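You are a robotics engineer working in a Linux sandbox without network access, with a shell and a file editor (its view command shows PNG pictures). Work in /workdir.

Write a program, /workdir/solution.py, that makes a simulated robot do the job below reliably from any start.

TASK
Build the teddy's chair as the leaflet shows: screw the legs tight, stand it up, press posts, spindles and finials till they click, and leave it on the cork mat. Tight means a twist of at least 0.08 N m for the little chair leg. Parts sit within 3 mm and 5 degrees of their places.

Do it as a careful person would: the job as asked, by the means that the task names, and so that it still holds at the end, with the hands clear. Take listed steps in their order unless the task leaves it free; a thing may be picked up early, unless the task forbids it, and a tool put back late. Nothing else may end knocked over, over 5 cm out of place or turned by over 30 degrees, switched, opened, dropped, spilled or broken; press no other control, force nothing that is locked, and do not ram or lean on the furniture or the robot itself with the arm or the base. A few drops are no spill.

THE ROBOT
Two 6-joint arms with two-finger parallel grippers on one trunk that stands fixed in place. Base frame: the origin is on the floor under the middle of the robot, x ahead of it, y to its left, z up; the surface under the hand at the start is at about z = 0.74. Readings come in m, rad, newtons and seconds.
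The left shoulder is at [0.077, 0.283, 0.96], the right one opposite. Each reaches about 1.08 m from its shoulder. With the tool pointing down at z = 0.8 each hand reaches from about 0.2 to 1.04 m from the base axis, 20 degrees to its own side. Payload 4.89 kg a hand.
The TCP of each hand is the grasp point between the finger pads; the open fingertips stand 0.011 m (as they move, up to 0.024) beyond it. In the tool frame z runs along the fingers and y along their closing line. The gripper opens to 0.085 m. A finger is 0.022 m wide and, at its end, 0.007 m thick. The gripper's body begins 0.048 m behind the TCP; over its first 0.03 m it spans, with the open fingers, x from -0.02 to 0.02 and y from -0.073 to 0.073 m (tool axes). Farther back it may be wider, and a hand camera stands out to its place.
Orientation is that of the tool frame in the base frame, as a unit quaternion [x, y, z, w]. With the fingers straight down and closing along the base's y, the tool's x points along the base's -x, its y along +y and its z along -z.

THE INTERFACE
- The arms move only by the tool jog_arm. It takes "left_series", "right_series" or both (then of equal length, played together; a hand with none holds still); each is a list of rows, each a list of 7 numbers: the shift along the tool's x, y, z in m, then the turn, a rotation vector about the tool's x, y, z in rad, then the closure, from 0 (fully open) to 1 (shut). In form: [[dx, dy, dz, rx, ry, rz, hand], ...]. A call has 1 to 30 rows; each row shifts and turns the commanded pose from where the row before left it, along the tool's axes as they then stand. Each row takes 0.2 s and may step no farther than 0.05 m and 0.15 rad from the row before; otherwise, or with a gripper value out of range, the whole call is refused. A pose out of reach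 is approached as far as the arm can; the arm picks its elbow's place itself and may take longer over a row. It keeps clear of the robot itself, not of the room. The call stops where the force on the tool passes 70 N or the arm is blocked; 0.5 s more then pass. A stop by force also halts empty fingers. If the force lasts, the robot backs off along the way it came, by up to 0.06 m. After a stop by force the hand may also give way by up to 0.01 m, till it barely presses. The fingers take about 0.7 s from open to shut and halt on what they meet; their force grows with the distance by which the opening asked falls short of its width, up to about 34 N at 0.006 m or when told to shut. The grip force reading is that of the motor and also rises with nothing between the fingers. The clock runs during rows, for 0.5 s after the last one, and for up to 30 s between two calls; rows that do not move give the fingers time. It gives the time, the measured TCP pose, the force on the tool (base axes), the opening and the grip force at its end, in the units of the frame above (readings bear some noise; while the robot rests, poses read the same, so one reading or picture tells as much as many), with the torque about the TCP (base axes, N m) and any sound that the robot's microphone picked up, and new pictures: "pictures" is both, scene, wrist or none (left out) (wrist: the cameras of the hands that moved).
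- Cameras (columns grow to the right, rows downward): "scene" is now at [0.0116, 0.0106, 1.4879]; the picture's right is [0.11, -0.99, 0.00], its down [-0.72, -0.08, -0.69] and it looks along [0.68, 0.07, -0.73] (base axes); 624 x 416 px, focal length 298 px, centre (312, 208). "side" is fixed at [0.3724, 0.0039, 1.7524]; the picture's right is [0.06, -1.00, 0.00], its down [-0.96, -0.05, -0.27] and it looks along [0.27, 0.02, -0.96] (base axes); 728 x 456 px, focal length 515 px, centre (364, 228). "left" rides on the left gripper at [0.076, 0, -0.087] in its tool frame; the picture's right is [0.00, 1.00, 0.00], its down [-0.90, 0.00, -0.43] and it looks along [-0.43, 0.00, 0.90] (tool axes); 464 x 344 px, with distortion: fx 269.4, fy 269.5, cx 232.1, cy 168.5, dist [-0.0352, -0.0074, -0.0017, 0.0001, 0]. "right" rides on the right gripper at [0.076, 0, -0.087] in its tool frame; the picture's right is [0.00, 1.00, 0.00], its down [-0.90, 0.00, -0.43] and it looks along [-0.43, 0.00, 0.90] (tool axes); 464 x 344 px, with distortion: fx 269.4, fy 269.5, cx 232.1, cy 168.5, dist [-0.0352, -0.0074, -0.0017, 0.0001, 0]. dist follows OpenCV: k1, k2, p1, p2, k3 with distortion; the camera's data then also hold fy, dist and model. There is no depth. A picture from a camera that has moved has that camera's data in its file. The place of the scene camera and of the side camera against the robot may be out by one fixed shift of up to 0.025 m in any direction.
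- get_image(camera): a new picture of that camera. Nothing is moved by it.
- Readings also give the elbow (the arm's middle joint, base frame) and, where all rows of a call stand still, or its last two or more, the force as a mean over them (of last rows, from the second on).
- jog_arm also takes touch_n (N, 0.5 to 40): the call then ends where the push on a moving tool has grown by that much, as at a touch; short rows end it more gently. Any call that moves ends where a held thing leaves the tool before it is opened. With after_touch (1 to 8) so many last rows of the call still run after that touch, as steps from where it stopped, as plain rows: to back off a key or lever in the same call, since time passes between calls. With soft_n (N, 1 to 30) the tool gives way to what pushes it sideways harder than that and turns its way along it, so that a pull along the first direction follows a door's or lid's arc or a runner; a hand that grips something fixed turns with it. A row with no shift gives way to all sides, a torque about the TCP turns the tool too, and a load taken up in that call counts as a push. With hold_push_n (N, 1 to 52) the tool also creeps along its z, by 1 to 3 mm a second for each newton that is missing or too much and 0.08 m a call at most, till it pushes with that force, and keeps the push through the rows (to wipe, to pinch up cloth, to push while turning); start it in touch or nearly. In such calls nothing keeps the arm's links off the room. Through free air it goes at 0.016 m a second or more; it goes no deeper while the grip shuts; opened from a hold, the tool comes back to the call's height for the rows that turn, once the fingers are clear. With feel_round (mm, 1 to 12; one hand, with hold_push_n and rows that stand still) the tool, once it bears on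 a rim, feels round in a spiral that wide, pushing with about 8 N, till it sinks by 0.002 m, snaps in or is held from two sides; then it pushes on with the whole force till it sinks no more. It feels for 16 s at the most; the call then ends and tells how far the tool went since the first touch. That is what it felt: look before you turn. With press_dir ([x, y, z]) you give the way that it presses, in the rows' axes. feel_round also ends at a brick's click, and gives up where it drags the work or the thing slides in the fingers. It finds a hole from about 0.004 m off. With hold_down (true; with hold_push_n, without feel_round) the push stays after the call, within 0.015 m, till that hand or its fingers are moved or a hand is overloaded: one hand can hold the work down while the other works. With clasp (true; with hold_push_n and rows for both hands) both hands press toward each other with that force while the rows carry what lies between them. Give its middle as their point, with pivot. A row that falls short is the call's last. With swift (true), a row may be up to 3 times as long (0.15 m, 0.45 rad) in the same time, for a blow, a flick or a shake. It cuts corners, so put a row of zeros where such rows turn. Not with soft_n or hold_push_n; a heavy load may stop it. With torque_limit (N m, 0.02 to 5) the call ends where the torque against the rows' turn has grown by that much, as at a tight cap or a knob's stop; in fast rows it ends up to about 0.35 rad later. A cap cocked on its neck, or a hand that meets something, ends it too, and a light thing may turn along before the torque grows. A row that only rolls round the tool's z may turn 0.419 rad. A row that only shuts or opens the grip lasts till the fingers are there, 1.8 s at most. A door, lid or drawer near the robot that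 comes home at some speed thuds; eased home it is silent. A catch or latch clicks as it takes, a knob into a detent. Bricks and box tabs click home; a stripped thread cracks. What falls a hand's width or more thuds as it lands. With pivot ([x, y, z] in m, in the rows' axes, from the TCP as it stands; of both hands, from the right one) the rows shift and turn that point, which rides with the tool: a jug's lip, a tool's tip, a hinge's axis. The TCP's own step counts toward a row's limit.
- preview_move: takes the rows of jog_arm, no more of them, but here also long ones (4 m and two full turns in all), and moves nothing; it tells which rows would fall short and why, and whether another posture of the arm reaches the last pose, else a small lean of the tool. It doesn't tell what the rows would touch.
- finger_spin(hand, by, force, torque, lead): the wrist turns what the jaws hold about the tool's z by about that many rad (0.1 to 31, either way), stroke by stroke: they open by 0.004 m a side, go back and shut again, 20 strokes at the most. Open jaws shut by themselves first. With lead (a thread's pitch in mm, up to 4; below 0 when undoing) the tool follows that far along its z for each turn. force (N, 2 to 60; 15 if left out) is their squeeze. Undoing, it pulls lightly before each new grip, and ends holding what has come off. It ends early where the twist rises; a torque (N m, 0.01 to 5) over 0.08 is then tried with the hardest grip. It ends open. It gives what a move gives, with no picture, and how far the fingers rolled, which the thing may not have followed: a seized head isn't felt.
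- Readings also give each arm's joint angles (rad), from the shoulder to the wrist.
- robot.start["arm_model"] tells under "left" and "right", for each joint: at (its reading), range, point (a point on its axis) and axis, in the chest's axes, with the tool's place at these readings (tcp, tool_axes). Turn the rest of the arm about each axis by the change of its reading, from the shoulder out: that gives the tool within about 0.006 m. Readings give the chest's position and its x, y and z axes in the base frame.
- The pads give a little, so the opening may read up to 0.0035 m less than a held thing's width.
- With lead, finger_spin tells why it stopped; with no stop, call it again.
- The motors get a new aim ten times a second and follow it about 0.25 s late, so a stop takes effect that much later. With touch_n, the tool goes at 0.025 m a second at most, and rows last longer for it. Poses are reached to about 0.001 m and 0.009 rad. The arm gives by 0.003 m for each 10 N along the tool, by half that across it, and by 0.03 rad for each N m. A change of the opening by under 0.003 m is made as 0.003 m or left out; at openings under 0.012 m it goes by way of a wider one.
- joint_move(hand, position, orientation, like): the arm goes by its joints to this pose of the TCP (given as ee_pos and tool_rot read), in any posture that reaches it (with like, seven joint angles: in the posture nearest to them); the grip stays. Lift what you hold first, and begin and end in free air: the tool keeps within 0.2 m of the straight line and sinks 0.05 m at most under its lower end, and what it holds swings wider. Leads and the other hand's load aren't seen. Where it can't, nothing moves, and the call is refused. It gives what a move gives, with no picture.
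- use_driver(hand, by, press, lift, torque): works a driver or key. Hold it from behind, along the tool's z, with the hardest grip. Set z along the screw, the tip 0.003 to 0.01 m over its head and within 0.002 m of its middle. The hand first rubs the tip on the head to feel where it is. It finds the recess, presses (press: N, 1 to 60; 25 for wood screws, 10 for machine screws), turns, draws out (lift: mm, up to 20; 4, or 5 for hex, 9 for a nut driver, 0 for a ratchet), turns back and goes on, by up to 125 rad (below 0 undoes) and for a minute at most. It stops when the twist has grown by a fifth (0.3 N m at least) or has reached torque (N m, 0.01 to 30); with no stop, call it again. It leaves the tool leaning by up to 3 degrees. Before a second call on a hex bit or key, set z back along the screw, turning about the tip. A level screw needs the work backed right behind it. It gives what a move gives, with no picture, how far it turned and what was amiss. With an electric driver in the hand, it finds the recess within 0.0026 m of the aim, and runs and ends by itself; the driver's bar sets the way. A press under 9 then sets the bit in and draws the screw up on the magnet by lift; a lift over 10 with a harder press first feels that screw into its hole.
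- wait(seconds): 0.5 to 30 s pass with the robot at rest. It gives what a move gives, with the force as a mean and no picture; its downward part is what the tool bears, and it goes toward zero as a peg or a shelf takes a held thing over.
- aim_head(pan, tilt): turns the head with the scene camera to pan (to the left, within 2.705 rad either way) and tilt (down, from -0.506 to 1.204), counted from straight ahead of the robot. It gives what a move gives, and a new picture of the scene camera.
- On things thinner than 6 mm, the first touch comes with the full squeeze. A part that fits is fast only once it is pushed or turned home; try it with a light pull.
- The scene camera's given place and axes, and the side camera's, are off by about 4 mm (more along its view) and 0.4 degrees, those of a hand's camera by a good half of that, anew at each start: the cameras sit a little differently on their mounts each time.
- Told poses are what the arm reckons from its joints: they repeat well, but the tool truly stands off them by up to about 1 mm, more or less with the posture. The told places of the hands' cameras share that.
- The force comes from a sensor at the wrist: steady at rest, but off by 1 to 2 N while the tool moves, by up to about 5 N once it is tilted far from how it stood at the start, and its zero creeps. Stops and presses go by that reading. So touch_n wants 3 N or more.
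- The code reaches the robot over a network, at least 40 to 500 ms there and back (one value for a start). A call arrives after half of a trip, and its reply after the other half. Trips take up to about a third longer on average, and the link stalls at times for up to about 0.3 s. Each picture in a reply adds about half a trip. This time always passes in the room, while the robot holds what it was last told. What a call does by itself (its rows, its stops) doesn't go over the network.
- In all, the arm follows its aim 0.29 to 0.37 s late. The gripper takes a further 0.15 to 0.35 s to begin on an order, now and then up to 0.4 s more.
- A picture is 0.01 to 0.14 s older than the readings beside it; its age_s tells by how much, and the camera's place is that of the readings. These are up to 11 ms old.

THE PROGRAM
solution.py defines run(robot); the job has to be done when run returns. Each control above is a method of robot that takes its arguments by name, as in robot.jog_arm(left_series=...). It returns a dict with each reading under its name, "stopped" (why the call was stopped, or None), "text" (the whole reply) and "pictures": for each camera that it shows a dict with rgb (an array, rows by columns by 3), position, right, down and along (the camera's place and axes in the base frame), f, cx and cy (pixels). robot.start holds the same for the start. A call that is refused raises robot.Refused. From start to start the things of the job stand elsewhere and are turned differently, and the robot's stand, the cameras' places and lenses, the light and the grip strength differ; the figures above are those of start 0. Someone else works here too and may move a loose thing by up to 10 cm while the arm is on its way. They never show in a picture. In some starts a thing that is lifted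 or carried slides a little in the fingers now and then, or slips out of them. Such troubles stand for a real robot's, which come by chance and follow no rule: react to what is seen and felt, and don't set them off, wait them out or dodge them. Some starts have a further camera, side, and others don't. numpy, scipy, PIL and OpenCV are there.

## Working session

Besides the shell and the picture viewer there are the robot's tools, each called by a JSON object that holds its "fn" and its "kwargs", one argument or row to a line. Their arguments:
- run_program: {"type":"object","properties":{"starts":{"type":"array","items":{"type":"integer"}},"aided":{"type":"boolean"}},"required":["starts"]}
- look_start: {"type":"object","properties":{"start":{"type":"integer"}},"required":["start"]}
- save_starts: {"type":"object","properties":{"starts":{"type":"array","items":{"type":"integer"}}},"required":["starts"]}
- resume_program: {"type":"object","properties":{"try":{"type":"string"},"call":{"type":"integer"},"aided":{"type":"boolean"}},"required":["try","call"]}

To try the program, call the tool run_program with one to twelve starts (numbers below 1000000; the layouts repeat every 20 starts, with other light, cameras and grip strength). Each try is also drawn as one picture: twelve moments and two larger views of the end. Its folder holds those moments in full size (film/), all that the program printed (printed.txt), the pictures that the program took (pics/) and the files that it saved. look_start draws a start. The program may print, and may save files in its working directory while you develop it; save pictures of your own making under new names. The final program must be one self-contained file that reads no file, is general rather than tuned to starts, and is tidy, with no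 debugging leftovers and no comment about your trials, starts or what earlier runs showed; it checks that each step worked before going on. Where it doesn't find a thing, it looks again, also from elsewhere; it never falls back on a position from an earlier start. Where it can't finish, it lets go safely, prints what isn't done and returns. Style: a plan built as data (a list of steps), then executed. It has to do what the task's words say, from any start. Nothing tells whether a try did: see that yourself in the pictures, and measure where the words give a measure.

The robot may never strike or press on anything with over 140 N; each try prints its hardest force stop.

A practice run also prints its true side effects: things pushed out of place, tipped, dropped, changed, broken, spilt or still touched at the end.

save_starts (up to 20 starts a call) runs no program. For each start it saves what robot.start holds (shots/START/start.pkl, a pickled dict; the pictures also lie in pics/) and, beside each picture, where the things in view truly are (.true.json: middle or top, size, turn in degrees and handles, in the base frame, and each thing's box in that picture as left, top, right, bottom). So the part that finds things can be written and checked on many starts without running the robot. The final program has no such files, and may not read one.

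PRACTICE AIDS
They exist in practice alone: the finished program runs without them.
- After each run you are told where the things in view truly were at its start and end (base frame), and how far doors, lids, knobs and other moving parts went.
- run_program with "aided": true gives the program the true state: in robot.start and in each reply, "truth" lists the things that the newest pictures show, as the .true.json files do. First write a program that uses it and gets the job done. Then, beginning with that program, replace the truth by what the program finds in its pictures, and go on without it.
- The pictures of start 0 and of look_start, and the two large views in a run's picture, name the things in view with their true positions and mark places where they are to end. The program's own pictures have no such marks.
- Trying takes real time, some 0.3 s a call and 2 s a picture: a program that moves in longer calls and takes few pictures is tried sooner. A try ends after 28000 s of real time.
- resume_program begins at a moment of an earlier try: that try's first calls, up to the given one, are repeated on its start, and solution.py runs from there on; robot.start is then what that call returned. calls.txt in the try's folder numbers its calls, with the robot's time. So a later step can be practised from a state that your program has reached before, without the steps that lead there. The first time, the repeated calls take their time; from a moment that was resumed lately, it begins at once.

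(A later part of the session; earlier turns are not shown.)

```bash
cd /workdir; cat dev/p1_vision.py
```

```text
"""Builds the teddy's chair with two arms, guided by the hand cameras and the wrist sensors."""

import itertools
import re
from collections import namedtuple
from functools import cached_property, lru_cache

import cv2
import numpy as np
from scipy.ndimage import gaussian_filter1d, map_coordinates
from scipy.optimize import least_squares
from scipy.spatial.distance import cdist
from scipy.spatial.transform import Rotation, Slerp

MM = 0.001
UP = np.array([0.0, 0.0, 1.0])


class Trouble(Exception):
    """A step did not work."""


def check(condition, complaint):
    if not condition:
        raise Trouble(complaint)


# ---------------------------------------------------------------- geometry

def turn(axis, degrees):
    return Rotation.from_euler(axis, degrees, degrees=True).as_matrix()


def unit(vectors):
    return vectors / np.linalg.norm(vectors, axis=-1, keepdims=True)


def mm(*values):
    return np.array(values, float) * MM


def wrap(degrees, period=360.0):
    return (degrees + period / 2) % period - period / 2


class Frame:
    """A place and a set of axes; calling it takes local points to the outer frame."""

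    def __init__(self, origin=(0.0, 0.0, 0.0), axes=np.eye(3)):
        self.origin = np.array(origin, float)
        self.axes = np.array(axes, float)

    @classmethod
    def level(cls, origin, yaw=0.0):
        return cls(origin, turn("z", yaw))

    def __call__(self, points):
        return np.asarray(points, float) @ self.axes.T + self.origin

    def __matmul__(self, other):
        return Frame(self(other.origin), self.axes @ other.axes)

    def __repr__(self):
        return f"{np.round(self.origin / MM, 1)} mm, yaw {self.yaw:.2f}, tilt {self.tilt:.2f}"

    def local(self, points):
        return (np.asarray(points, float) - self.origin) @ self.axes

    def inverse(self):
        return Frame(-self.origin @ self.axes, self.axes.T)

    def shifted(self, shift):
        return Frame(self.origin + shift, self.axes)

    def raised(self, height):
        return self.shifted(UP * height)

    def at_height(self, z):
        return self.raised(z - self.origin[2])

    def turned(self, axis, degrees):
        return Frame(self.origin, self.axes @ turn(axis, degrees))

    def backed(self, distance):
        return self.shifted(-distance * self.axes[:, 2])

    def angle_to(self, other):
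        return np.degrees(Rotation.from_matrix(self.axes.T @ other.axes).magnitude())

    def distance_to(self, other):
        return np.linalg.norm(self.origin - other.origin)

    @property
    def yaw(self):
        return np.degrees(np.arctan2(-self.axes[0, 1], self.axes[1, 1]))

    @property
    def tilt(self):
        return np.degrees(np.arccos(np.clip(self.axes[2, 2], -1, 1)))


def pointing_down(yaw=0.0, pitch=0.0):
    """Tool axes with the camera looking toward yaw and the fingers swung that way by pitch."""
    return turn("z", yaw) @ turn("y", 180 - pitch)


# ---------------------------------------------------------------- pictures

CAMERA_PLACE = mm(76, 0, -87)
CAMERA_AXES = np.array([[0, 1, 0], [-0.90254, 0, -0.43061], [-0.43061, 0, 0.90254]]).T
GAZE = turn("y", -19.5) @ UP
RED = np.array([1.0, 0.0, 0.0])
WARM = np.array([1.0, 0.0, -1.0])


def outlook(point, yaw, pitch, distance):
    """The tool's frame from which its camera sees the point at this distance, clear of the fingers."""
    axes = pointing_down(yaw, pitch)
    return Frame(point - axes @ (CAMERA_PLACE + distance * GAZE), axes)


class View:
    """A picture with its camera. A hand camera's view also knows the tool and its opening."""

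    def __init__(self, picture, tool=None, mount=None, opening=None):
        self.rgb = np.asarray(picture["rgb"], np.float32)
        self.focal = np.array([picture["f"], picture.get("fy", picture["f"])])
        self.centre = np.array([picture["cx"], picture["cy"]])
        self.lens = np.array(picture.get("dist", np.zeros(5)), float)
        axes = np.array([picture[key] for key in ("right", "down", "along")], float).T
        self.camera = Frame(picture["position"], Rotation.from_matrix(axes).as_matrix())
        self.tool, self.opening = None, opening
        if tool is not None:
            self.tool = Frame(tool.origin, self.camera.axes @ CAMERA_AXES.T)
            self.camera = self.tool @ mount

    def project(self, points, camera=None):
        local = (camera or self.camera).local(points)
        depth = np.maximum(local[..., 2], 1e-6)
        x, y = np.clip(local[..., 0] / depth, -2, 2), np.clip(local[..., 1] / depth, -2, 2)
        k1, k2, p1, p2, k3 = self.lens
        square = x * x + y * y
        gain = 1 + np.minimum(square, 2) * (k1 + np.minimum(square, 2) * (k2 + k3))
        bent = np.stack([x * gain + 2 * p1 * x * y + p2 * (square + 2 * x * x),
                         y * gain + p1 * (square + 2 * y * y) + 2 * p2 * x * y], axis=-1)
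        return self.centre + self.focal * bent

    def colours(self, points):
        pixels = self.project(points)
        where = [pixels[..., 1], pixels[..., 0]]
        return np.stack([map_coordinates(self.rgb[..., c], where, order=1, mode="nearest")
                         for c in range(3)], axis=-1)

    def shows(self, points, margin=2):
        """Whether the points lie in the picture and are not behind the fingers."""
        pixels = self.project(points)
        size = np.array(self.rgb.shape[1::-1]) - 1
        seen = np.all((pixels >= margin) & (pixels <= size - margin), axis=-1)
        if self.tool is None:
            return seen
        eye = self.tool.local(self.camera.origin)
        ray = self.tool.local(points) - eye
        for face in mm(13, 0, -13):
            share = (face - eye[0]) / np.minimum(ray[..., 0], -1e-6)
            side = np.abs(eye[1] + share * ray[..., 1]) - self.opening / 2
            back = 27 * MM - (eye[2] + share * ray[..., 2])
            seen &= ~((share < 1) & (back > 0) & (side > -2 * MM) & (side < 12 * MM + 0.7 * back))
        return seen

    def rays(self, pixels):
        matrix = np.array([[self.focal[0], 0, self.centre[0]], [0, self.focal[1], self.centre[1]], [0, 0, 1]])
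        flat = cv2.undistortPoints(np.array(pixels, float).reshape(-1, 1, 2), matrix, self.lens)[:, 0]
        return unit(np.c_[flat, np.ones(len(flat))] @ self.camera.axes.T).reshape(*np.shape(pixels)[:-1], 3)

    @cached_property
    def all_rays(self):
        return self.rays(np.stack(np.indices(self.rgb.shape[:2])[::-1], axis=-1))

    @cached_property
    def clear(self):
        """For each pixel, whether it shows the room and not the fingers."""
        return self.shows(self.camera.origin + 0.3 * self.all_rays)

    @cached_property
    def edges(self):
        """For each pixel a complex number: up to 1 at a clear edge, at twice its normal's angle."""
        logs = cv2.GaussianBlur(np.log(self.rgb + 16), (0, 0), 0.8)
        slope = np.gradient(logs, axis=1) + 1j * np.gradient(logs, axis=0)
        field = np.sum(slope ** 2, axis=-1) / (np.sum(np.abs(slope) ** 2, axis=-1) + 0.03 ** 2) * self.clear
        real, imaginary = (cv2.GaussianBlur(part, (0, 0), 0.7) for part in (field.real, field.imag))
        return real + 1j * imaginary

    def read(self, image, pixels):
        """The image's values at these pixels, or at its border where they lie beyond."""
        columns, rows = np.moveaxis(np.clip(np.rint(pixels), 0, np.array(image.shape[1::-1]) - 1).astype(int), -1, 0)
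        return image[rows, columns]

    def pixel_size(self, points):
        return np.linalg.norm(points - self.camera.origin, axis=-1) / self.focal[0]


class Map:
    """A view redrawn from straight above, true to scale in the plane of its centre."""

    def __init__(self, view, centre, half, cell):
        self.cell = cell
        counts = np.round(np.broadcast_to(half, 2) / cell).astype(int)
        x, y = np.mgrid[-counts[0]:counts[0] + 1, -counts[1]:counts[1] + 1] * cell
        self.points = centre + np.stack([x, y, np.zeros_like(x)], axis=-1)
        self.rgb = view.colours(self.points)
        self.seen = view.shows(self.points)


def tints(rgb):
    """Blue and green against red, on a log scale: shade hardly changes them."""
    logs = np.log(rgb + 6.0)
    return logs[..., 2] - logs[..., 0], logs[..., 1] - logs[..., 0]


def match_rectangle(chart, mask, size):
    """The level frame of the rectangle that best covers the mask, and the share it fills."""
    image = np.where(chart.seen, np.where(mask, 1.0, -1.0), 0.0).astype(np.float32)
    reach = int((np.hypot(*size) / 2 + 20 * MM) / chart.cell)
    x, y = np.mgrid[-reach:reach + 1, -reach:reach + 1] * chart.cell
    best = (-np.inf, None)
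    for yaw in np.arange(-90, 90, 3.0):
        cos, sin = np.cos(np.radians(yaw)), np.sin(np.radians(yaw))
        outside = np.maximum(np.abs(x * cos + y * sin) - size[0] / 2,
                             np.abs(y * cos - x * sin) - size[1] / 2)
        inner, rim = outside < 0, (outside >= 0) & (outside < 15 * MM)
        kernel = (inner / inner.sum() - 0.5 * rim / rim.sum()).astype(np.float32)
        score = cv2.filter2D(image, -1, kernel, borderType=cv2.BORDER_CONSTANT)
        peak = np.unravel_index(np.argmax(score), score.shape)
        if score[peak] > best[0]:
            best = (score[peak], Frame.level(chart.points[peak], yaw))
    return best[1], (best[0] + 0.5) / 2


# ---------------------------------------------------------------- shapes

# Points on an outline. The key is the colour mix that drops on the outer side; without a key
# any change of colour counts.
Edges = namedtuple("Edges", "points tangents outward key")


def only(edges, keep):
    return Edges(*(column[keep] for column in edges[:3]), edges.key)


def placed_edges(shape, frame, eye):
    return [Edges(frame(edges.points), edges.tangents @ frame.axes.T, edges.outward @ frame.axes.T, edges.key)
            for edges in shape.edges(frame.local(eye))]


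def box_distance(excess):
    """The signed distance from a box, given how far points lie beyond its sides."""
    return np.linalg.norm(np.maximum(excess, 0), axis=-1) + np.minimum(excess.max(axis=-1), 0)


class Board:
    """A flat piece. Corners are x, y, radius, anticlockwise; holes and bores are x, y, radius.

    Holes show as dark spots, while the room is seen through bores. Pegs are shapes with frames.
    """

    def __init__(self, corners, bottom, top, holes=(), bores=(), pegs=(), key=None, spacing=4 * MM):
        self.bottom, self.top = bottom, top
        self.centre = UP * (bottom + top) / 2
        self.half = np.r_[corners[:, :2].max(axis=0), (top - bottom) / 2]
        self.rounding = corners[:2, 2]
        self.holes, self.bores, self.pegs, self.key = holes, bores, pegs, key
        middles = corners[:, :2] - np.sign(corners[:, :2]) * corners[:, 2:]
        rim = []
        for k, radius in enumerate(corners[:, 2]):
            start = np.arctan2(*np.sign(corners[k, 1::-1])) - np.pi / 4
            for angle in np.arange(start, start + np.pi / 2, spacing / radius):
                normal = np.array([np.cos(angle), np.sin(angle)])
                rim.append([*middles[k] + radius * normal, top, *normal, 0])
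            normal = np.array([-np.sin(start), np.cos(start)])
            first, last = (middles[n % 4] + corners[n % 4, 2] * normal for n in (k, k + 1))
            for share in np.arange(0, 1, spacing / np.linalg.norm(last - first)):
                rim.append([*first + share * (last - first), top, *normal, 0])
        self.rim, self.normals = np.split(np.array(rim), 2, axis=1)
        self.side = self.rim[self.normals[:, 1] > 1e-6][:, :2].T
        self.side = self.side[:, np.argsort(self.side[0])]

    @staticmethod
    def ring(x, y, radius, z, key):
        angles = np.linspace(0, 2 * np.pi, int(6 * radius / MM), endpoint=False)
        radial = np.c_[np.cos(angles), np.sin(angles), np.zeros(len(angles))]
        return Edges([x, y, z] + radius * radial, np.cross(UP, radial), -radial, key)

    def edges(self, eye):
        points = self.rim.copy()
        points[np.sum((eye - points) * self.normals, axis=1) > 0, 2] = self.bottom
        found = [Edges(points, np.cross(UP, self.normals), self.normals, self.key)]
        found += [self.ring(*hole, self.top, RED) for hole in self.holes]
        for bore in self.bores:
            upper, lower = (self.ring(*bore, z, None) for z in (self.top, self.bottom))
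            found.append(only(upper, np.sum((eye - upper.points) * upper.outward, axis=1) < 0))
            found.append(lower)
        for peg in self.pegs:
            found += placed_edges(*peg, eye)
        return found

    def distance(self, points):
        excess = np.abs(points - self.centre) - self.half
        radius = np.where(points[..., 0] > 0, *self.rounding)
        beside = box_distance(excess[..., :2] + radius[..., None]) - radius
        return box_distance(np.stack([beside, excess[..., 2]], axis=-1))

    def holds(self, points, margin):
        x, y, z = np.moveaxis(points, -1, 0)
        inside = (np.abs(y) < np.interp(x, *self.side, -1, -1) + margin)
        inside &= (z > self.bottom - margin) & (z < self.top + margin)
        for across, along, bore in self.bores:
            inside &= np.hypot(x - across, y - along) > bore - margin
        return inside


class Lathe:
    """A turned piece. The profile lists height and radius from the bottom up."""

    def __init__(self, profile, spacing=2.5 * MM):
        self.heights, self.radii = np.transpose(profile)
        self.bottom, self.top, self.spacing = self.heights[0], self.heights[-1], spacing
        self.centre = UP * (self.bottom + self.top) / 2
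        self.half = np.array([self.radii.max(), self.radii.max(), (self.top - self.bottom) / 2])
        path = np.array([[self.bottom, 0], *profile, [self.top, 0]])
        along = np.r_[0, np.cumsum(np.linalg.norm(np.diff(path, axis=0), axis=1))]
        fine = np.arange(0, along[-1], 0.02 * MM)
        z, r = (gaussian_filter1d(np.interp(fine, along, column), 20) for column in path.T)
        lean = np.arctan2(-np.gradient(r), np.gradient(z))
        effort = (0.7 * fine + 30 * MM * np.r_[0, np.cumsum(np.abs(np.diff(lean)))]) / spacing
        picks = np.searchsorted(effort, np.arange(1, effort[-1] - 1))
        self.path = z[picks], r[picks], lean[picks]

    def edges(self, eye):
        z, r, lean = self.path
        cosine = (r + np.tan(lean) * (z - eye[2])) / np.hypot(*eye[:2])
        k = np.tile(np.flatnonzero(np.abs(cosine) < 1), 2)
        angle = np.arctan2(eye[1], eye[0]) + np.arccos(cosine[k]) * np.repeat([1, -1], len(k) // 2)
        radial = np.c_[np.cos(angle), np.sin(angle), np.zeros(len(k))]
        points = r[k, None] * radial + z[k, None] * UP
        outward = np.cos(lean[k, None]) * radial + np.sin(lean[k, None]) * UP
        spread = np.unique(np.round(points / self.spacing), axis=0, return_index=True)[1]
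        return [only(Edges(points, np.cross(outward, unit(points - eye)), outward, None), spread)]

    def distance(self, points):
        x, y, z = np.moveaxis(points - self.centre, -1, 0)
        return box_distance(np.stack([np.hypot(x, y), np.abs(z)], axis=-1) - self.half[1:])

    def holds(self, points, margin):
        radius = np.interp(points[..., 2], self.heights, self.radii + margin, 0, 0)
        return np.hypot(points[..., 0], points[..., 1]) < radius


class Model:
    """Shapes at their frames, and blinds: solids in the base frame that hide what lies behind them."""

    SIGHT = np.r_[mm(*np.arange(-14, 14, 0.7)), mm(*np.arange(14, 240, 3))]

    def __init__(self, members, blinds=(), groups=slice(None)):
        self.members, self.blinds, self.groups = list(members), list(blinds), groups

    @classmethod
    def of(cls, shape, blinds=(), groups=slice(None)):
        return cls([(shape, Frame())], blinds, groups)

    def outline(self, frame, eye):
        """The Edges, in the model's frame, that are seen from eye when it stands at this frame."""
        eye, solids = frame.local(eye), self.members + [(shape, frame.inverse() @ at) for shape, at in self.blinds]
        return [only(edges, ~self.hidden(edges, eye, solids, own)) for own, member in enumerate(self.members)
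                for edges in placed_edges(*member, eye)[self.groups]]

    def hidden(self, edges, eye, solids, own):
        starts, rays = edges.points + 0.4 * MM * edges.outward, unit(eye - edges.points)
        hidden = np.zeros(len(starts), bool)
        for k, (shape, frame) in enumerate(solids):
            behind = k == own and isinstance(shape, Lathe)
            sight = self.SIGHT if behind else self.SIGHT[self.SIGHT > 0]
            near = meets(shape, frame.local(starts), rays @ frame.axes, 2 * MM)
            lines = frame.local(starts[near])[:, None] + sight[:, None] * (rays[near] @ frame.axes)[:, None]
            hidden[near] |= shape.holds(lines, 0.0 if k == own else 0.6 * MM).any(axis=1)
        return hidden


def box_corners(shape, frame, margin=0.0):
    return frame(shape.centre + np.array(list(itertools.product((-1, 1), repeat=3))) * (shape.half + margin))


def meets(shape, starts, rays, margin=0.0):
    """Whether rays from these starts pass through the box round the shape."""
    rays = np.where(np.abs(rays) < 1e-9, 1e-9, rays)
    middle, half = (shape.centre - starts) / rays, (shape.half + margin) / np.abs(rays)
    return np.maximum((middle - half).max(axis=-1), 0) < (middle + half).min(axis=-1)


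def in_sight(solids, points, eye, margin=0.0):
    """Whether none of the solids stands between eye and the points."""
    rays = eye - points
    return ~np.any([meets(shape, frame.local(points), rays @ frame.axes, margin) for shape, frame in solids], axis=0)


def clearance(solids, points, radii=0.0):
    """The least room between balls about the points and the solids, which are shapes with frames."""
    return min((np.min(shape.distance(frame.local(points)) - radii) for shape, frame in solids), default=1.0)


def lift_needed(solids, points, radii):
    """For each row of points, how far balls about them must rise to pass over the solids."""
    lifts = []
    for shape, frame in solids:
        heights = box_corners(shape, frame)[:, 2]
        levels = [heights.mean()] if frame.tilt < 5 else np.linspace(heights.min(), heights.max(), 5)
        beside = np.min([shape.distance(frame.local(points * [1, 1, 0] + UP * level)) for level in levels], axis=0)
        lifts.append(np.where(beside < radii, heights.max() + radii - points[..., 2], -np.inf))
    return np.max(lifts, axis=(0, 2))


# ---------------------------------------------------------------- finding shapes in pictures

Fit = namedtuple("Fit", "frame share shares")
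SHIFT = (0, 1)
LEVEL = (0, 1, 5)
FLOATING = (0, 1, 2, 5)


def grid(*spans, step):
    """All shifts up to the given spans along x, y and z."""
    lines = [np.arange(-int(span / step), int(span / step) + 1) * step for span in spans]
    return np.stack(np.meshgrid(*lines), axis=-1).reshape(-1, 3)


def rate_outline(views, model, frame, shifts):
    """For each shift of the frame, how well the outline runs along edges of the views: 0 to 1."""
    total = 0.0
    for view in views:
        edges = model.outline(frame, view.camera.origin)
        points = frame(np.concatenate([e.points for e in edges]))
        tangents = np.concatenate([e.tangents for e in edges]) @ frame.axes.T
        run = (view.project(points + MM * tangents) - view.project(points)) @ [1, 1j]
        found = view.read(view.edges, view.project(points + shifts[:, None]))
        total += np.mean(-(found * np.exp(-2j * np.angle(run))).real, axis=1)
    return total / len(views)


def search_outline(views, model, frames, shifts):
    """The best of the frames with the best of the shifts, and its rating."""
    ratings = np.array([rate_outline(views, model, frame, shifts) for frame in frames])
    k, n = np.unravel_index(np.argmax(ratings), ratings.shape)
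    return frames[k].shifted(shifts[n]), ratings[k, n]


def find_level(views, model, guess, span, turning, free=LEVEL):
    """Fits a thing that stands level within span and turning (degrees) of the guess."""
    frames = [guess @ Frame.level((0, 0, 0), yaw) for yaw in np.arange(-(turning // 2), turning // 2 + 1) * 2]
    frame, _ = search_outline(views, model, frames, grid(span, span, 0, step=max(1.5 * MM, span / 40)))
    return fit_outline(views, model, frame, free if turning else SHIFT, reaches=(3, 2, 1.2))


def measure_edges(view, frame, edges, reach):
    """For each edge point: its place, the way across it, and the offset and strength found."""
    points = frame(edges.points)
    across = unit(np.cross(points - view.camera.origin, edges.tangents @ frame.axes.T))
    across *= np.sign(np.sum(across * (edges.outward @ frame.axes.T), axis=1))[:, None]
    pixel = view.pixel_size(points)
    count = int(np.ceil(3 * reach / view.pixel_size(frame.origin))) + 2
    step = (reach / (count - 2))
    line = points[:, None] + np.arange(-count - 4, count + 5)[:, None] * step * across[:, None]
    slope = -gaussian_filter1d(view.colours(line), 1.5, axis=1, order=1)[:, 4:-4]
    slope = np.linalg.norm(slope, axis=-1) if edges.key is None else slope @ edges.key
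    peak = 1 + np.argmax(slope[:, 1:-1], axis=1)
    low, mid, high = (slope[np.arange(len(peak)), peak + k] for k in (-1, 0, 1))
    bend = np.minimum(low - 2 * mid + high, -1e-6)
    offset = (peak - count + np.clip((low - high) / (2 * bend), -1, 1)) * step
    strength = np.where((mid >= low) & (mid >= high), mid * pixel / step, 0)
    seen = view.shows(line[:, count + 4 + np.array([-4, 0, 4])]).all(axis=1)
    return points, across, offset, strength, pixel, seen


def fit_outline(views, model, frame, free=LEVEL, reaches=(4, 2, 1.2), faint=3.0):
    """Moves frame along and about the free axes (0-2, 3-5) until the model lies on edges."""
    free = list(free)
    for reach in mm(*reaches):
        found = [(k, measure_edges(view, frame, edges, reach)) for view in views
                 for k, edges in enumerate(model.outline(frame, view.camera.origin))]
        group = np.concatenate([np.full(len(m[0]), k) for k, m in found])
        points, across, offset, strength, pixel, seen = (
            np.concatenate(column) for column in zip(*(m for _, m in found)))
        usable = seen & (strength > faint)
        motion = np.c_[across, np.cross(points - frame.origin, across)]
        motion = np.c_[motion[:, :3] @ frame.axes, motion[:, 3:] @ frame.axes][:, free]
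        swell = np.eye(found[-1][0] + 1)[group]
        design, wanted = np.c_[motion, swell] / pixel[:, None], offset / pixel
        prior = np.diag([1 / (10 * MM) if axis < 3 else 1 / 0.1 for axis in free]
                        + [1 / (0.15 * MM)] * swell.shape[1])
        change = np.zeros(design.shape[1])
        for width in np.geomspace(max(reach / np.median(pixel), 0.6), 0.4, 8):
            weight = usable / (1 + ((wanted - design @ change) / width) ** 2) ** 2
            normal = design.T @ (design * weight[:, None]) + prior ** 2
            change = np.linalg.solve(normal, design.T @ (weight * wanted))
        twist = np.zeros(6)
        twist[free] = change[:len(free)]
        frame = frame @ Frame(twist[:3], Rotation.from_rotvec(twist[3:]).as_matrix())
    good = usable & (np.abs(wanted - design @ change) < 0.8)
    shares = (good @ swell) / np.maximum(seen @ swell, 0.5 * swell.sum(axis=0) + 0.1)
    return Fit(frame, good.sum() / max(seen.sum(), 0.3 * len(seen), 1), shares)
```

```bash
cd /workdir; cat dev/p2_arm.py dev/p3_parts.py
```

```text
# ---------------------------------------------------------------- arms

FULL_OPENING = 85 * MM
FINGER_REACH = 24 * MM
ARM_LENGTH = 0.817
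WRIST_ASIDE, WRIST_BEHIND, WRIST_ABOVE = 0.127, 0.1, 0.242
ROLL_RANGE = 168
GIVE = 0.3 * MM
SINKING_PACE = 22 * MM

# Twist is the last joint's turn from its middle in degrees, spare how much farther the arm could
# stretch, and joints are the middles of the wrist's housings.
Posture = namedtuple("Posture", "twist spare joints")


@lru_cache
def hand_balls(opening):
    """Middles and radii of balls that cover the hand at this opening, in the tool's frame."""
    balls = [mm(0, 0, -z, 42) for z in (95, 125, 155, 185)] + [mm(45, 0, -100, 22), mm(76, 0, -95, 28)]
    for back, thick, wide, radius in mm((0, 11, 7, 1), (10, 9, 8, 4), (20, 9, 13, 4), (32, 13, 29, 4),
                                        (42, 18, 47, 4), (55, 18, 53, 4), (70, 18, 58, 4), (88, 18, 61, 4)):
        wide = min(wide + opening / 2, 71 * MM)
        sides = [np.linspace(-half, half, int(half / (6 * MM)) + 2) for half in (thick, wide)]
        balls += [[x, y, FINGER_REACH - back, radius] for x, y in itertools.product(*sides)]
    return np.array(balls)[:, :3], np.array(balls)[:, 3]


def gap_between(tool, opening, other_tool, other_opening):
    """The room between two hands."""
    (points, radii), (others, other_radii) = hand_balls(opening), hand_balls(other_opening)
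    return np.min(cdist(tool(points), other_tool(others)) - radii[:, None] - other_radii)


class Body:
    """The robot, with the newest readings and the clicks heard so far."""

    def __init__(self, robot):
        self.robot = robot
        self.readings = robot.start
        self.clicks = 0

    def do(self, control, **arguments):
        try:
            reply = getattr(self.robot, control)(**arguments)
        except self.robot.Refused as refusal:
            raise Trouble(f"{control} was refused: {refusal}") from refusal
        if "time_s" in reply:
            self.readings = reply
        self.clicks += len(re.findall(r"heard:.*(?:snap|click)", reply["text"]))
        return reply


class Arm:
    """One arm. While it carries a part or has the chair, held is that thing's frame in the tool's.

    Misses counts what has gone wrong since it took its load, and dead ends are poses it was kept from.
    """

    def __init__(self, body, side):
        self.body, self.side = body, side
        self.sign = 1 if side == "left" else -1
        self.closure = float(np.clip(1 - self.opening / FULL_OPENING, 0, 1))
        self.mount = Frame(CAMERA_PLACE, CAMERA_AXES)
        self.base = np.array([0.06, self.sign * 0.42, 0.96])
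        self.load, self.held, self.has_chair = None, None, False
        self.misses, self.dead_ends = 0, []

    def reading(self, name):
        return np.array(self.body.readings[f"{self.side}_{name}"], float)

    @property
    def tool(self):
        return Frame(self.reading("ee_pos"), Rotation.from_quat(self.reading("tool_rot")).as_matrix())

    @property
    def opening(self):
        return float(self.reading("gripper_width"))

    @property
    def roll(self):
        """How far the last joint stands from its middle, as a turn about the tool's z."""
        return -self.sign * self.reading("joint angles")[6]

    def bearing(self, point):
        """The tool's yaw over this point with the last joint in its middle."""
        x, y, _ = np.moveaxis(point - self.base, -1, 0)
        return np.degrees(np.arctan2(y, x) + self.sign * np.arcsin(WRIST_ASIDE / np.maximum(np.hypot(x, y), WRIST_ASIDE)))

    def posture(self, frame):
        """How the arm stands, elbow up, with the tool at this frame. The origin may be many points."""
        wrist = frame.backed(WRIST_ABOVE).origin
        heading = np.radians(self.bearing(wrist))
        side = np.stack([-np.sin(heading), np.cos(heading), 0 * heading], axis=-1)
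        spoke = unit(np.cross(frame.axes[:, 2], side))
        knuckle = wrist - WRIST_BEHIND * spoke
        forearm = knuckle + self.sign * WRIST_ASIDE * side
        x, y, _ = np.moveaxis(-spoke @ frame.axes, -1, 0)
        return Posture(np.degrees(np.arctan2(y, x)), ARM_LENGTH - np.linalg.norm(forearm - self.base, axis=-1),
                       (wrist, knuckle, forearm))

    def spare_reach(self, points):
        """How much farther the arm could stretch with the tool pointing down at these points."""
        return self.posture(Frame(points, pointing_down())).spare

    def reaches(self, frame, twist=ROLL_RANGE):
        """Whether the arm gets there, leaving out poses like those at which it was held up before."""
        posture = self.posture(frame)
        return (abs(posture.twist) < twist and posture.spare > 8 * MM
                and not any(end.at_height(frame.origin[2]).distance_to(frame) < 25 * MM and end.angle_to(frame) < 25
                            for end in self.dead_ends))

    def crossing(self, point):
        """How far the point lies beyond the middle, on the other arm's side."""
        return max(0.0, -self.sign * point[1] - 50 * MM)

    def within_reach(self, frame, spare=8 * MM):
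        """The frame, drawn toward the arm's base as far as needed."""
        inward = unit((self.base - frame.origin) * [1, 1, 0])
        while self.posture(frame).spare < spare:
            frame = frame.shifted(inward * 2 * MM)
        return frame

    def balls(self, frame, opening):
        """Middles and radii of balls that cover the hand and the forearm with the tool at this frame."""
        points, radii = hand_balls(opening)
        wrist, knuckle, forearm = self.posture(frame).joints
        way = forearm - self.base
        bend = np.sqrt(max(0, ARM_LENGTH ** 2 - way @ way)) / 2
        elbow = self.base + way / 2 + bend * unit(np.cross(way, np.cross(UP, way)))
        joints = np.r_[np.linspace(wrist, knuckle, 3), np.linspace(knuckle, forearm, 3), np.linspace(forearm, elbow, 9)]
        return np.r_[frame(points), joints], np.r_[radii, [60 * MM] * len(joints)]

    def room(self, solids, frame, opening, shifts=np.zeros((1, 3))):
        """The least room that the solids leave the hand and the forearm at this frame, so shifted."""
        points, radii = self.balls(frame, opening)
        return clearance(solids, points + shifts[:, None], radii)

    def row(self, shift=(0, 0, 0), spin=(0, 0, 0)):
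        return [*map(float, shift), *map(float, spin), self.closure]

    def rows(self, start, end, pace=0.045, swing=0.14):
        shift = end.origin - start.origin
        spin = Rotation.from_matrix(start.axes.T @ end.axes).as_rotvec()
        count = int(np.ceil(max(1, np.linalg.norm(shift) / pace, -shift[2] / SINKING_PACE, np.linalg.norm(spin) / swing)))
        step = Rotation.from_rotvec(spin / count).as_matrix()
        rows, axes = [], start.axes
        for _ in range(count):
            rows.append(self.row(shift @ axes / count, spin / count))
            axes = axes @ step
        return rows

    def rolling(self, angle, pace=0.41):
        count = int(np.ceil(abs(angle) / pace))
        return [self.row(spin=(0, 0, angle / count)) for _ in range(count)]

    def play(self, rows, **options):
        for first in range(0, len(rows), 30):
            reply = self.body.do("jog_arm", **{f"{self.side}_series": rows[first:first + 30]}, **options)
            if reply["stopped"]:
                break
        check("left the tool" not in reply["text"], f"the {self.side} hand lost what it held")
        return reply

    def move(self, *targets, pace=0.045, swing=0.14):
        """Through free air by way of the targets; the last must be reached."""
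        rows, start = [], self.tool
        for target in targets:
            rows += self.rows(start, target, pace, swing)
            start = target
        for _ in range(3):
            stop = self.play(rows)["stopped"]
            if stop:
                break
            if not self.is_at(start):
                self.play([self.row()] * 3)
            if self.is_at(start):
                return
            rows = self.rows(self.tool, start, pace, swing)
        self.dead_ends.append(start)
        raise Trouble(f"the {self.side} arm does not get to {start.origin.round(3)}: {stop or 'out of reach'}")

    def rest(self):
        self.body.do("wait", seconds=1.0)

    def is_at(self, target):
        return self.tool.distance_to(target) < 4 * MM and self.tool.angle_to(target) < 1.5

    def yaws(self, *frames):
        """The tool's yaws at these frames, counted the way that the last joint can turn."""
        return [self.bearing(frame.origin) + self.posture(frame).twist for frame in frames]

    def route(self, target, bow):
        """Frames 20 mm apart on a way to the target that is bowed away from the robot."""
        tool = self.tool
        turns = Slerp([0, 0.5, 1], Rotation.from_matrix(
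            [tool.axes, pointing_down(np.mean(self.yaws(tool, target))), target.axes]))
        way = target.origin - tool.origin
        return [Frame(tool.origin + share * way + [bow * np.sin(np.pi * share), 0, 0], turns(share).as_matrix())
                for share in np.linspace(0, 1, 3 + int((np.hypot(*way[:2]) + abs(bow)) / (20 * MM)))]

    def travel(self, target, height):
        """Up to height, across and down to target, turning the wrist the way its joint allows."""
        tool = self.tool
        start, end = (f if f.origin[2] > height - MM else self.within_reach(f.at_height(height))
                      for f in (tool, target))
        yaws = self.yaws(start, end)
        middle = Frame((start.origin + end.origin) / 2, pointing_down(np.mean(yaws)))
        stops = [start, *([middle] if abs(yaws[1] - yaws[0]) > 130 else []), end]
        self.move(*[b for a, b in zip([tool] + stops, stops)
                    if min(a.distance_to(b), b.distance_to(target)) > MM or b is middle], target)

    def settle(self, target, point=(0, 0, 0), tolerance=0.6 * MM, tries=5):
        """Creeps on until the given point of the tool stands over its target."""
        for _ in range(tries):
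            tool = self.tool
            miss = target(point) - tool(point)
            lean = Rotation.from_matrix(tool.axes.T @ target.axes).as_rotvec()
            lean[np.degrees(np.abs(lean)) < 0.45] = 0
            trace("settle", miss / MM, np.degrees(lean))
            if np.hypot(*miss[:2]) < tolerance and abs(miss[2]) < MM and not lean.any():
                return
            axes = tool.axes @ Rotation.from_rotvec(0.7 * lean).as_matrix()
            self.play(self.rows(tool, Frame(tool(point) + 0.7 * miss - axes @ point, axes)))

    def slide(self, shift, pace, **options):
        """A straight shift of the commanded pose, in base axes."""
        tool = self.tool
        return self.play(self.rows(tool, tool.shifted(shift), pace), **options)

    def creep_to(self, target, touch=5, pace=4 * MM):
        """Slowly to the target; tells whether it touched something on the way."""
        return bool(self.play(self.rows(self.tool, target, pace), touch_n=touch)["stopped"])

    def back_off(self, distance):
        self.slide(-distance * self.tool.axes[:, 2], 20 * MM)

    def lower_to(self, z, touch=4, pace=1.5 * MM):
        """Straight down to this height; tells whether it touched something on the way."""
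        return bool(self.slide(UP * (z - self.tool.origin[2]), pace, touch_n=touch)["stopped"])

    def upward_force(self, shift=0.0):
        """The mean upward force on the tool at rest, after a small step along the tool."""
        self.play([self.row((0, 0, shift))] + [self.row()] * 3)
        return self.reading("mean force")[2]

    def push(self, force):
        self.play([self.row()] * 6, hold_push_n=force)

    def ease_off(self, free):
        """Rises until the upward force is back near what it was in free air."""
        for _ in range(4):
            load = self.reading("force")[2] - free
            if load < 3:
                break
            self.slide(UP * load * GIVE, 3 * MM)

    def aim_opening(self, opening):
        """Sets the opening that the next rows ask for."""
        self.closure = float(np.clip(1 - opening / FULL_OPENING, 0, 1))

    def grip(self, opening):
        self.aim_opening(opening)
        self.play([self.row()])
        return self.opening

    def take_hold(self, part, frame, grip):
        """Notes how the part, which stood at frame, sits now that the fingers have centred it."""
        held = grip.inverse()
        held.origin[::2] = self.tool.local(frame.origin)[::2]
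        self.load, self.held = part, part.kind.likest(held, part.kind.grip.inverse())
        part.hand, part.lost, self.misses = self.side, False, 0

    @property
    def is_empty(self):
        return self.opening < 3 * MM

    def holds_properly(self):
        return self.misses < 2 and self.load.kind.is_usual(self.held.inverse())

    def swing_to(self, target, like):
        """By the joints to target, in the posture nearest to the given angles."""
        reply = self.body.do("joint_move", hand=self.side, position=target.origin.tolist(), like=like,
                             orientation=Rotation.from_matrix(target.axes).as_quat().tolist())
        check(not reply["stopped"], f"the {self.side} arm met something: {reply['stopped']}")

    def look(self):
        reply = self.play([self.row()], pictures="wrist")
        return View(reply["pictures"][self.side], self.tool, self.mount, self.opening)


# ---------------------------------------------------------------- the kit

TABLE = 0.74
MAT_TOP = TABLE + 4 * MM
TRAY_TOP = TABLE + 20 * MM
MAT_SIZE = mm(206, 246)
TRAY_SIZE = mm(250, 190)


def rectangle(size, radius):
    return np.array([[x * size[0] / 2, y * size[1] / 2, radius] for x, y in ((1, 1), (-1, 1), (-1, -1), (1, -1))])


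MAT = Board(rectangle(MAT_SIZE, MM), TABLE - MAT_TOP, 0.0, spacing=6 * MM)
TABLE_TOP = Board(rectangle(mm(4000, 4000), MM), TABLE - 0.1, TABLE, spacing=1.0)
FINGER = Board(rectangle(mm(22, 8), MM), -20 * MM, FINGER_REACH)
HAND_SHAPE = Lathe(mm((-300, 100), (0, 100)), spacing=50 * MM)
LEAFLET = Board(rectangle(mm(297, 420), MM), -2 * MM, 0.0, key=-WARM, spacing=8 * MM)
LEAFLET_SLANT = Frame(UP * 2 * MM, turn("y", -61.5)) @ Frame(mm(148.5, 0, 0))
LEAFLET_MODEL = Model([(LEAFLET, LEAFLET_SLANT)])
TRAY = Board(rectangle(TRAY_SIZE, 8 * MM), TABLE - TRAY_TOP, 0.0, key=-WARM, spacing=5 * MM)

# The seat's frame lies on whichever face is up, with x toward the chair's back.
SEAT_THICKNESS = 18 * MM
SEAT_CORNERS = mm([80, 85, 22], [-80, 85, 36], [-80, -85, 36], [80, -85, 22])
LEG_HOLES = mm([-42, 48, 3], [42, -48, 3], [-42, -48, 3], [42, 48, 3])
BACK_HOLES = mm([58, -66, 5.5], [58, 66, 5.5])
FRONT_HOLES = mm([-35, -66, 5.5], [-35, 66, 5.5])
SPINDLE_HOLES = mm([58, -32, 3.5], [58, 0, 3.5], [58, 32, 3.5])
OTHER_FACE = Frame(-UP * SEAT_THICKNESS, turn("x", 180))
SEAT_UNDERSIDE = Board(SEAT_CORNERS, -SEAT_THICKNESS, 0.0, LEG_HOLES, spacing=6 * MM)
SEAT_FACE = Board(SEAT_CORNERS, -SEAT_THICKNESS, 0.0, [*BACK_HOLES, *FRONT_HOLES, *SPINDLE_HOLES], spacing=6 * MM)

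POST_FOOT = [(-12, 3.2), (-8.5, 5), (0, 5), (0, 8.5), (4, 8.5), (10, 7), (24, 8.8), (45, 6.1), (53, 8.5), (60, 8.5)]
POST_HEAD = [(110, 6), (125, 6), (125, 4), (136.5, 4), (140, 2.5)]
ARMREST_HEIGHT, RAIL_HEIGHT, RAIL_THICKNESS = mm(60, 125, 26)
BIG_HOLE = mm(51.5, 0, 0)

LEG_SHAPE = Lathe(mm((-9, 3), (0, 3), (0, 10), (4, 9.8), (11, 8.2), (15, 10), (17.5, 10.2), (22, 8.7), (32, 9.6),
                     (45, 11.2), (55, 10.4), (66, 8.7), (76, 7.9), (79.5, 10.3), (83, 8.3), (88, 9.4), (125, 6.6)))
LEG_COLLAR_SHAPE = Lathe(np.c_[LEG_SHAPE.heights, LEG_SHAPE.radii][:8], 0.8 * MM)
BACK_POST_SHAPE = Lathe(mm(*POST_FOOT, (60, 6), *POST_HEAD))
POST_HEAD_SHAPE = Lathe(mm(*POST_HEAD), spacing=0.5 * MM)
ARM_POST_SHAPE = Lathe(mm(*POST_FOOT, (60, 4), (66.5, 4), (70, 2.5)), spacing=2 * MM)
SPINDLE_SHAPE = Lathe(mm((-12, 1.6), (-9, 3), (0, 3), (0, 5), (38, 6.2), (102, 4.8), (125, 4.5), (125, 3), (130.5, 3),
                         (133.5, 1.5)))
FINIAL_SHAPE = Lathe(mm((0, 8), (4, 8), (6, 6), (11, 8.9), (15, 9.3), (19.5, 8), (23, 4.6), (24.5, 1.5)), MM)
ARMREST_SHAPE = Board(mm([64.5, 11.2, 10], [-64.5, 13.7, 12], [-64.5, -13.7, 12], [64.5, -11.2, 10]), 0.0, 10 * MM,
                      holes=mm([-41.5, 0, 4.5]), bores=mm([51.5, 0, 6.5]), spacing=3 * MM)
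RAIL_PEGS = [(Lathe(mm((0, 3), (6.5, 3), (8, 2)), 1.5 * MM), Frame(mm(x, 0, 26))) for x in (-66, 66)]
RAIL_SHAPE = Board(rectangle(mm(168, 18), 6 * MM), 0.0, RAIL_THICKNESS, pegs=RAIL_PEGS, spacing=3 * MM)


class Kind:
    """A sort of part; the measures are given in mm.

    Hold is the TCP's height over its foot in the usual grip, which has the camera on its +x side.
    Width is what the jaws read there, and lead the height over its place at which it first meets
    the chair. Spots are places along its length to take it by when it lies. Slack is the room
    that is left under it in case it slides in the fingers.
    """

    def __init__(self, name, shape, hold, width, lead, spots):
        self.name, self.shape, self.spots = name, shape, mm(*spots)
        self.hold, self.width, self.lead = mm(hold, width, lead)
        self.grip = Frame(UP * self.hold, pointing_down(180))
        self.round = isinstance(shape, Lathe)
        self.lengthwise = np.eye(3)[np.argmax(shape.half)]
        self.middle, self.length = shape.centre @ self.lengthwise, 2 * shape.half.max()
        self.stands = shape.bottom == 0
        self.slack = (22 if self.stands else 45) * MM
        self.girth = np.median(np.interp(self.line()[:, 2], shape.heights, shape.radii) if self.round else shape.half)

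    def spun(self, axis, degrees):
        """The part turned about its middle, in its own frame."""
        axes = turn(axis, degrees)
        return Frame(self.shape.centre - axes @ self.shape.centre, axes)

    def likenesses(self):
        """Turns that leave the part the same."""
        if self.round:
            return [self.spun("z", yaw) for yaw in (0, 180, 90, -90)]
        return [Frame(), self.spun("z" if self.shape.pegs else "x", 180)]

    def likest(self, frame, wanted):
        """Of the frames that put the part as this one does, the one that is turned most like wanted."""
        if self.round:
            (a, b, _), (c, d, _), _ = frame.axes.T @ wanted.axes
            return frame.turned("z", np.degrees(np.arctan2(c - b, a + d)))
        return min((frame @ likeness for likeness in self.likenesses()), key=wanted.angle_to)

    def is_usual(self, grip):
        """Whether the part can be fitted when the tool has this frame in the part's."""
        usual = self.grip.inverse()
        miss = self.grip @ self.likest(grip.inverse(), usual)
        play = (5 + (25 if self.stands else 35) * self.lengthwise) * MM
        return miss.angle_to(Frame()) < 10 and np.all(np.abs(miss.origin) < play)

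    @cached_property
    def attitudes(self):
        """Turns that leave the part looking much the same."""
        if not self.round:
            return [self.spun("x", roll) @ self.spun("y", flip) for roll in range(0, 180, 15) for flip in (0, 180)]
        if self.length > 4 * self.girth:
            return [Frame(), self.spun("y", 180)]
        return [Frame(), *(self.spun("yz", (tilt, heading)) for tilt in (55, 90, 125) for heading in range(0, 360, 24))]

    def along(self, centre, lengthwise):
        """A frame that puts its middle at this point and its length this way."""
        side = unit(np.cross(UP, lengthwise) + 1e-9 * np.cross((1, 0, 0), lengthwise))
        up = np.cross(lengthwise, side)
        axes = np.c_[-up, side, lengthwise] if self.round else np.c_[lengthwise, side, up]
        return Frame(centre - axes @ self.shape.centre, axes)

    def line(self, count=12):
        """Points from end to end along its middle."""
        return self.shape.centre + np.linspace(-1, 1, count)[:, None] * self.lengthwise * self.shape.half

    def extent(self, frame):
        """How low and how high it reaches when it is at this frame."""
        reach = np.abs(frame.axes[2]) * self.shape.half
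        reach = np.hypot(*reach[:2]) + reach[2] if self.round else reach.sum()
        return frame(self.shape.centre)[2] + np.array([-reach, reach])

    def nearest_side(self, direction):
        """The way out of its long side or its top that is nearest to this one, in its own frame."""
        if self.round and direction[2] < 0.9:
            return unit(direction * [1, 1, 0])
        k = 1 + np.argmax(np.abs(direction[1:]))
        return np.eye(3)[k] * np.sign(direction[k])


LEG = Kind("leg", LEG_SHAPE, 85, 20.4, 9, (10, 25, 42, 65, 85, 110))
BACK_POST = Kind("back post", BACK_POST_SHAPE, 97, 11.6, 12, (2, 14, 24, 52, 75, 97, 118))
ARM_POST = Kind("short post", ARM_POST_SHAPE, 42, 16.5, 12, (0, 24, 55))
ARMREST = Kind("armrest", ARMREST_SHAPE, 22, 25.5, 80, (-50, -25, 0, 25, 50))
SPINDLE = Kind("spindle", SPINDLE_SHAPE, 92, 10.6, 12, (10, 25, 42, 70, 95, 115))
RAIL = Kind("top rail", RAIL_SHAPE, 28, 17.7, 15, (-46, -20, 0, 20, 46))
FINIAL = Kind("finial", FINIAL_SHAPE, 26, 18.2, 8, (-6, 15))


class Part:
    """A part with its slot in the frame of its tray and its home in the frame of the seat.

    Stray is where it was last known to be, if not in its slot, and turned how far it is screwed in.
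    """

    def __init__(self, kind, tray, slot, home):
        self.kind, self.tray, self.hand = kind, tray, tray
        self.slot, self.home = (Frame.level(mm(*pose[:3]), pose[3]) for pose in (slot, home))
        self.stray, self.turned = None, 0.0
        self.lost = self.fitted = False


def kit():
    """All parts in the leaflet's order; slots and homes are x, y, z in mm and a yaw."""
    return [
        Part(LEG, "left", (20, -10, 0, 180), (-42, 48, 0, 180)),
        Part(LEG, "left", (20, 55, 0, 180), (42, -48, 0, 180)),
        Part(LEG, "left", (85, -10, 0, 180), (-42, -48, 0, 180)),
        Part(LEG, "left", (85, 55, 0, 180), (42, 48, 0, 180)),
        Part(BACK_POST, "right", (90, 60, 0, 180), (58, -66, 0, 0)),
        Part(BACK_POST, "right", (90, -60, 0, 180), (58, 66, 0, 0)),
        Part(ARM_POST, "right", (-25, 60, 0, 180), (-35, -66, 0, -90)),
        Part(ARM_POST, "right", (-25, -60, 0, 180), (-35, 66, 0, 90)),
        Part(ARMREST, "left", (-45, 20, 8, 90), (6.5, 66, 60, 0)),
        Part(ARMREST, "left", (45, -68, 8, 0), (6.5, -66, 60, 0)),
        Part(SPINDLE, "right", (33, 60, 0, 180), (58, -32, 0, 90)),
        Part(SPINDLE, "right", (33, -60, 0, 180), (58, 0, 0, 90)),
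        Part(SPINDLE, "right", (60, 0, 0, 180), (58, 32, 0, 90)),
        Part(RAIL, "right", (-90, 0, 0, 90), (58, 0, 125, 90)),
        Part(FINIAL, "left", (-98, -45, 0, 180), (58, 66, 151, 0)),
        Part(FINIAL, "left", (-98, 45, 0, 180), (58, -66, 151, 0)),
    ]
```

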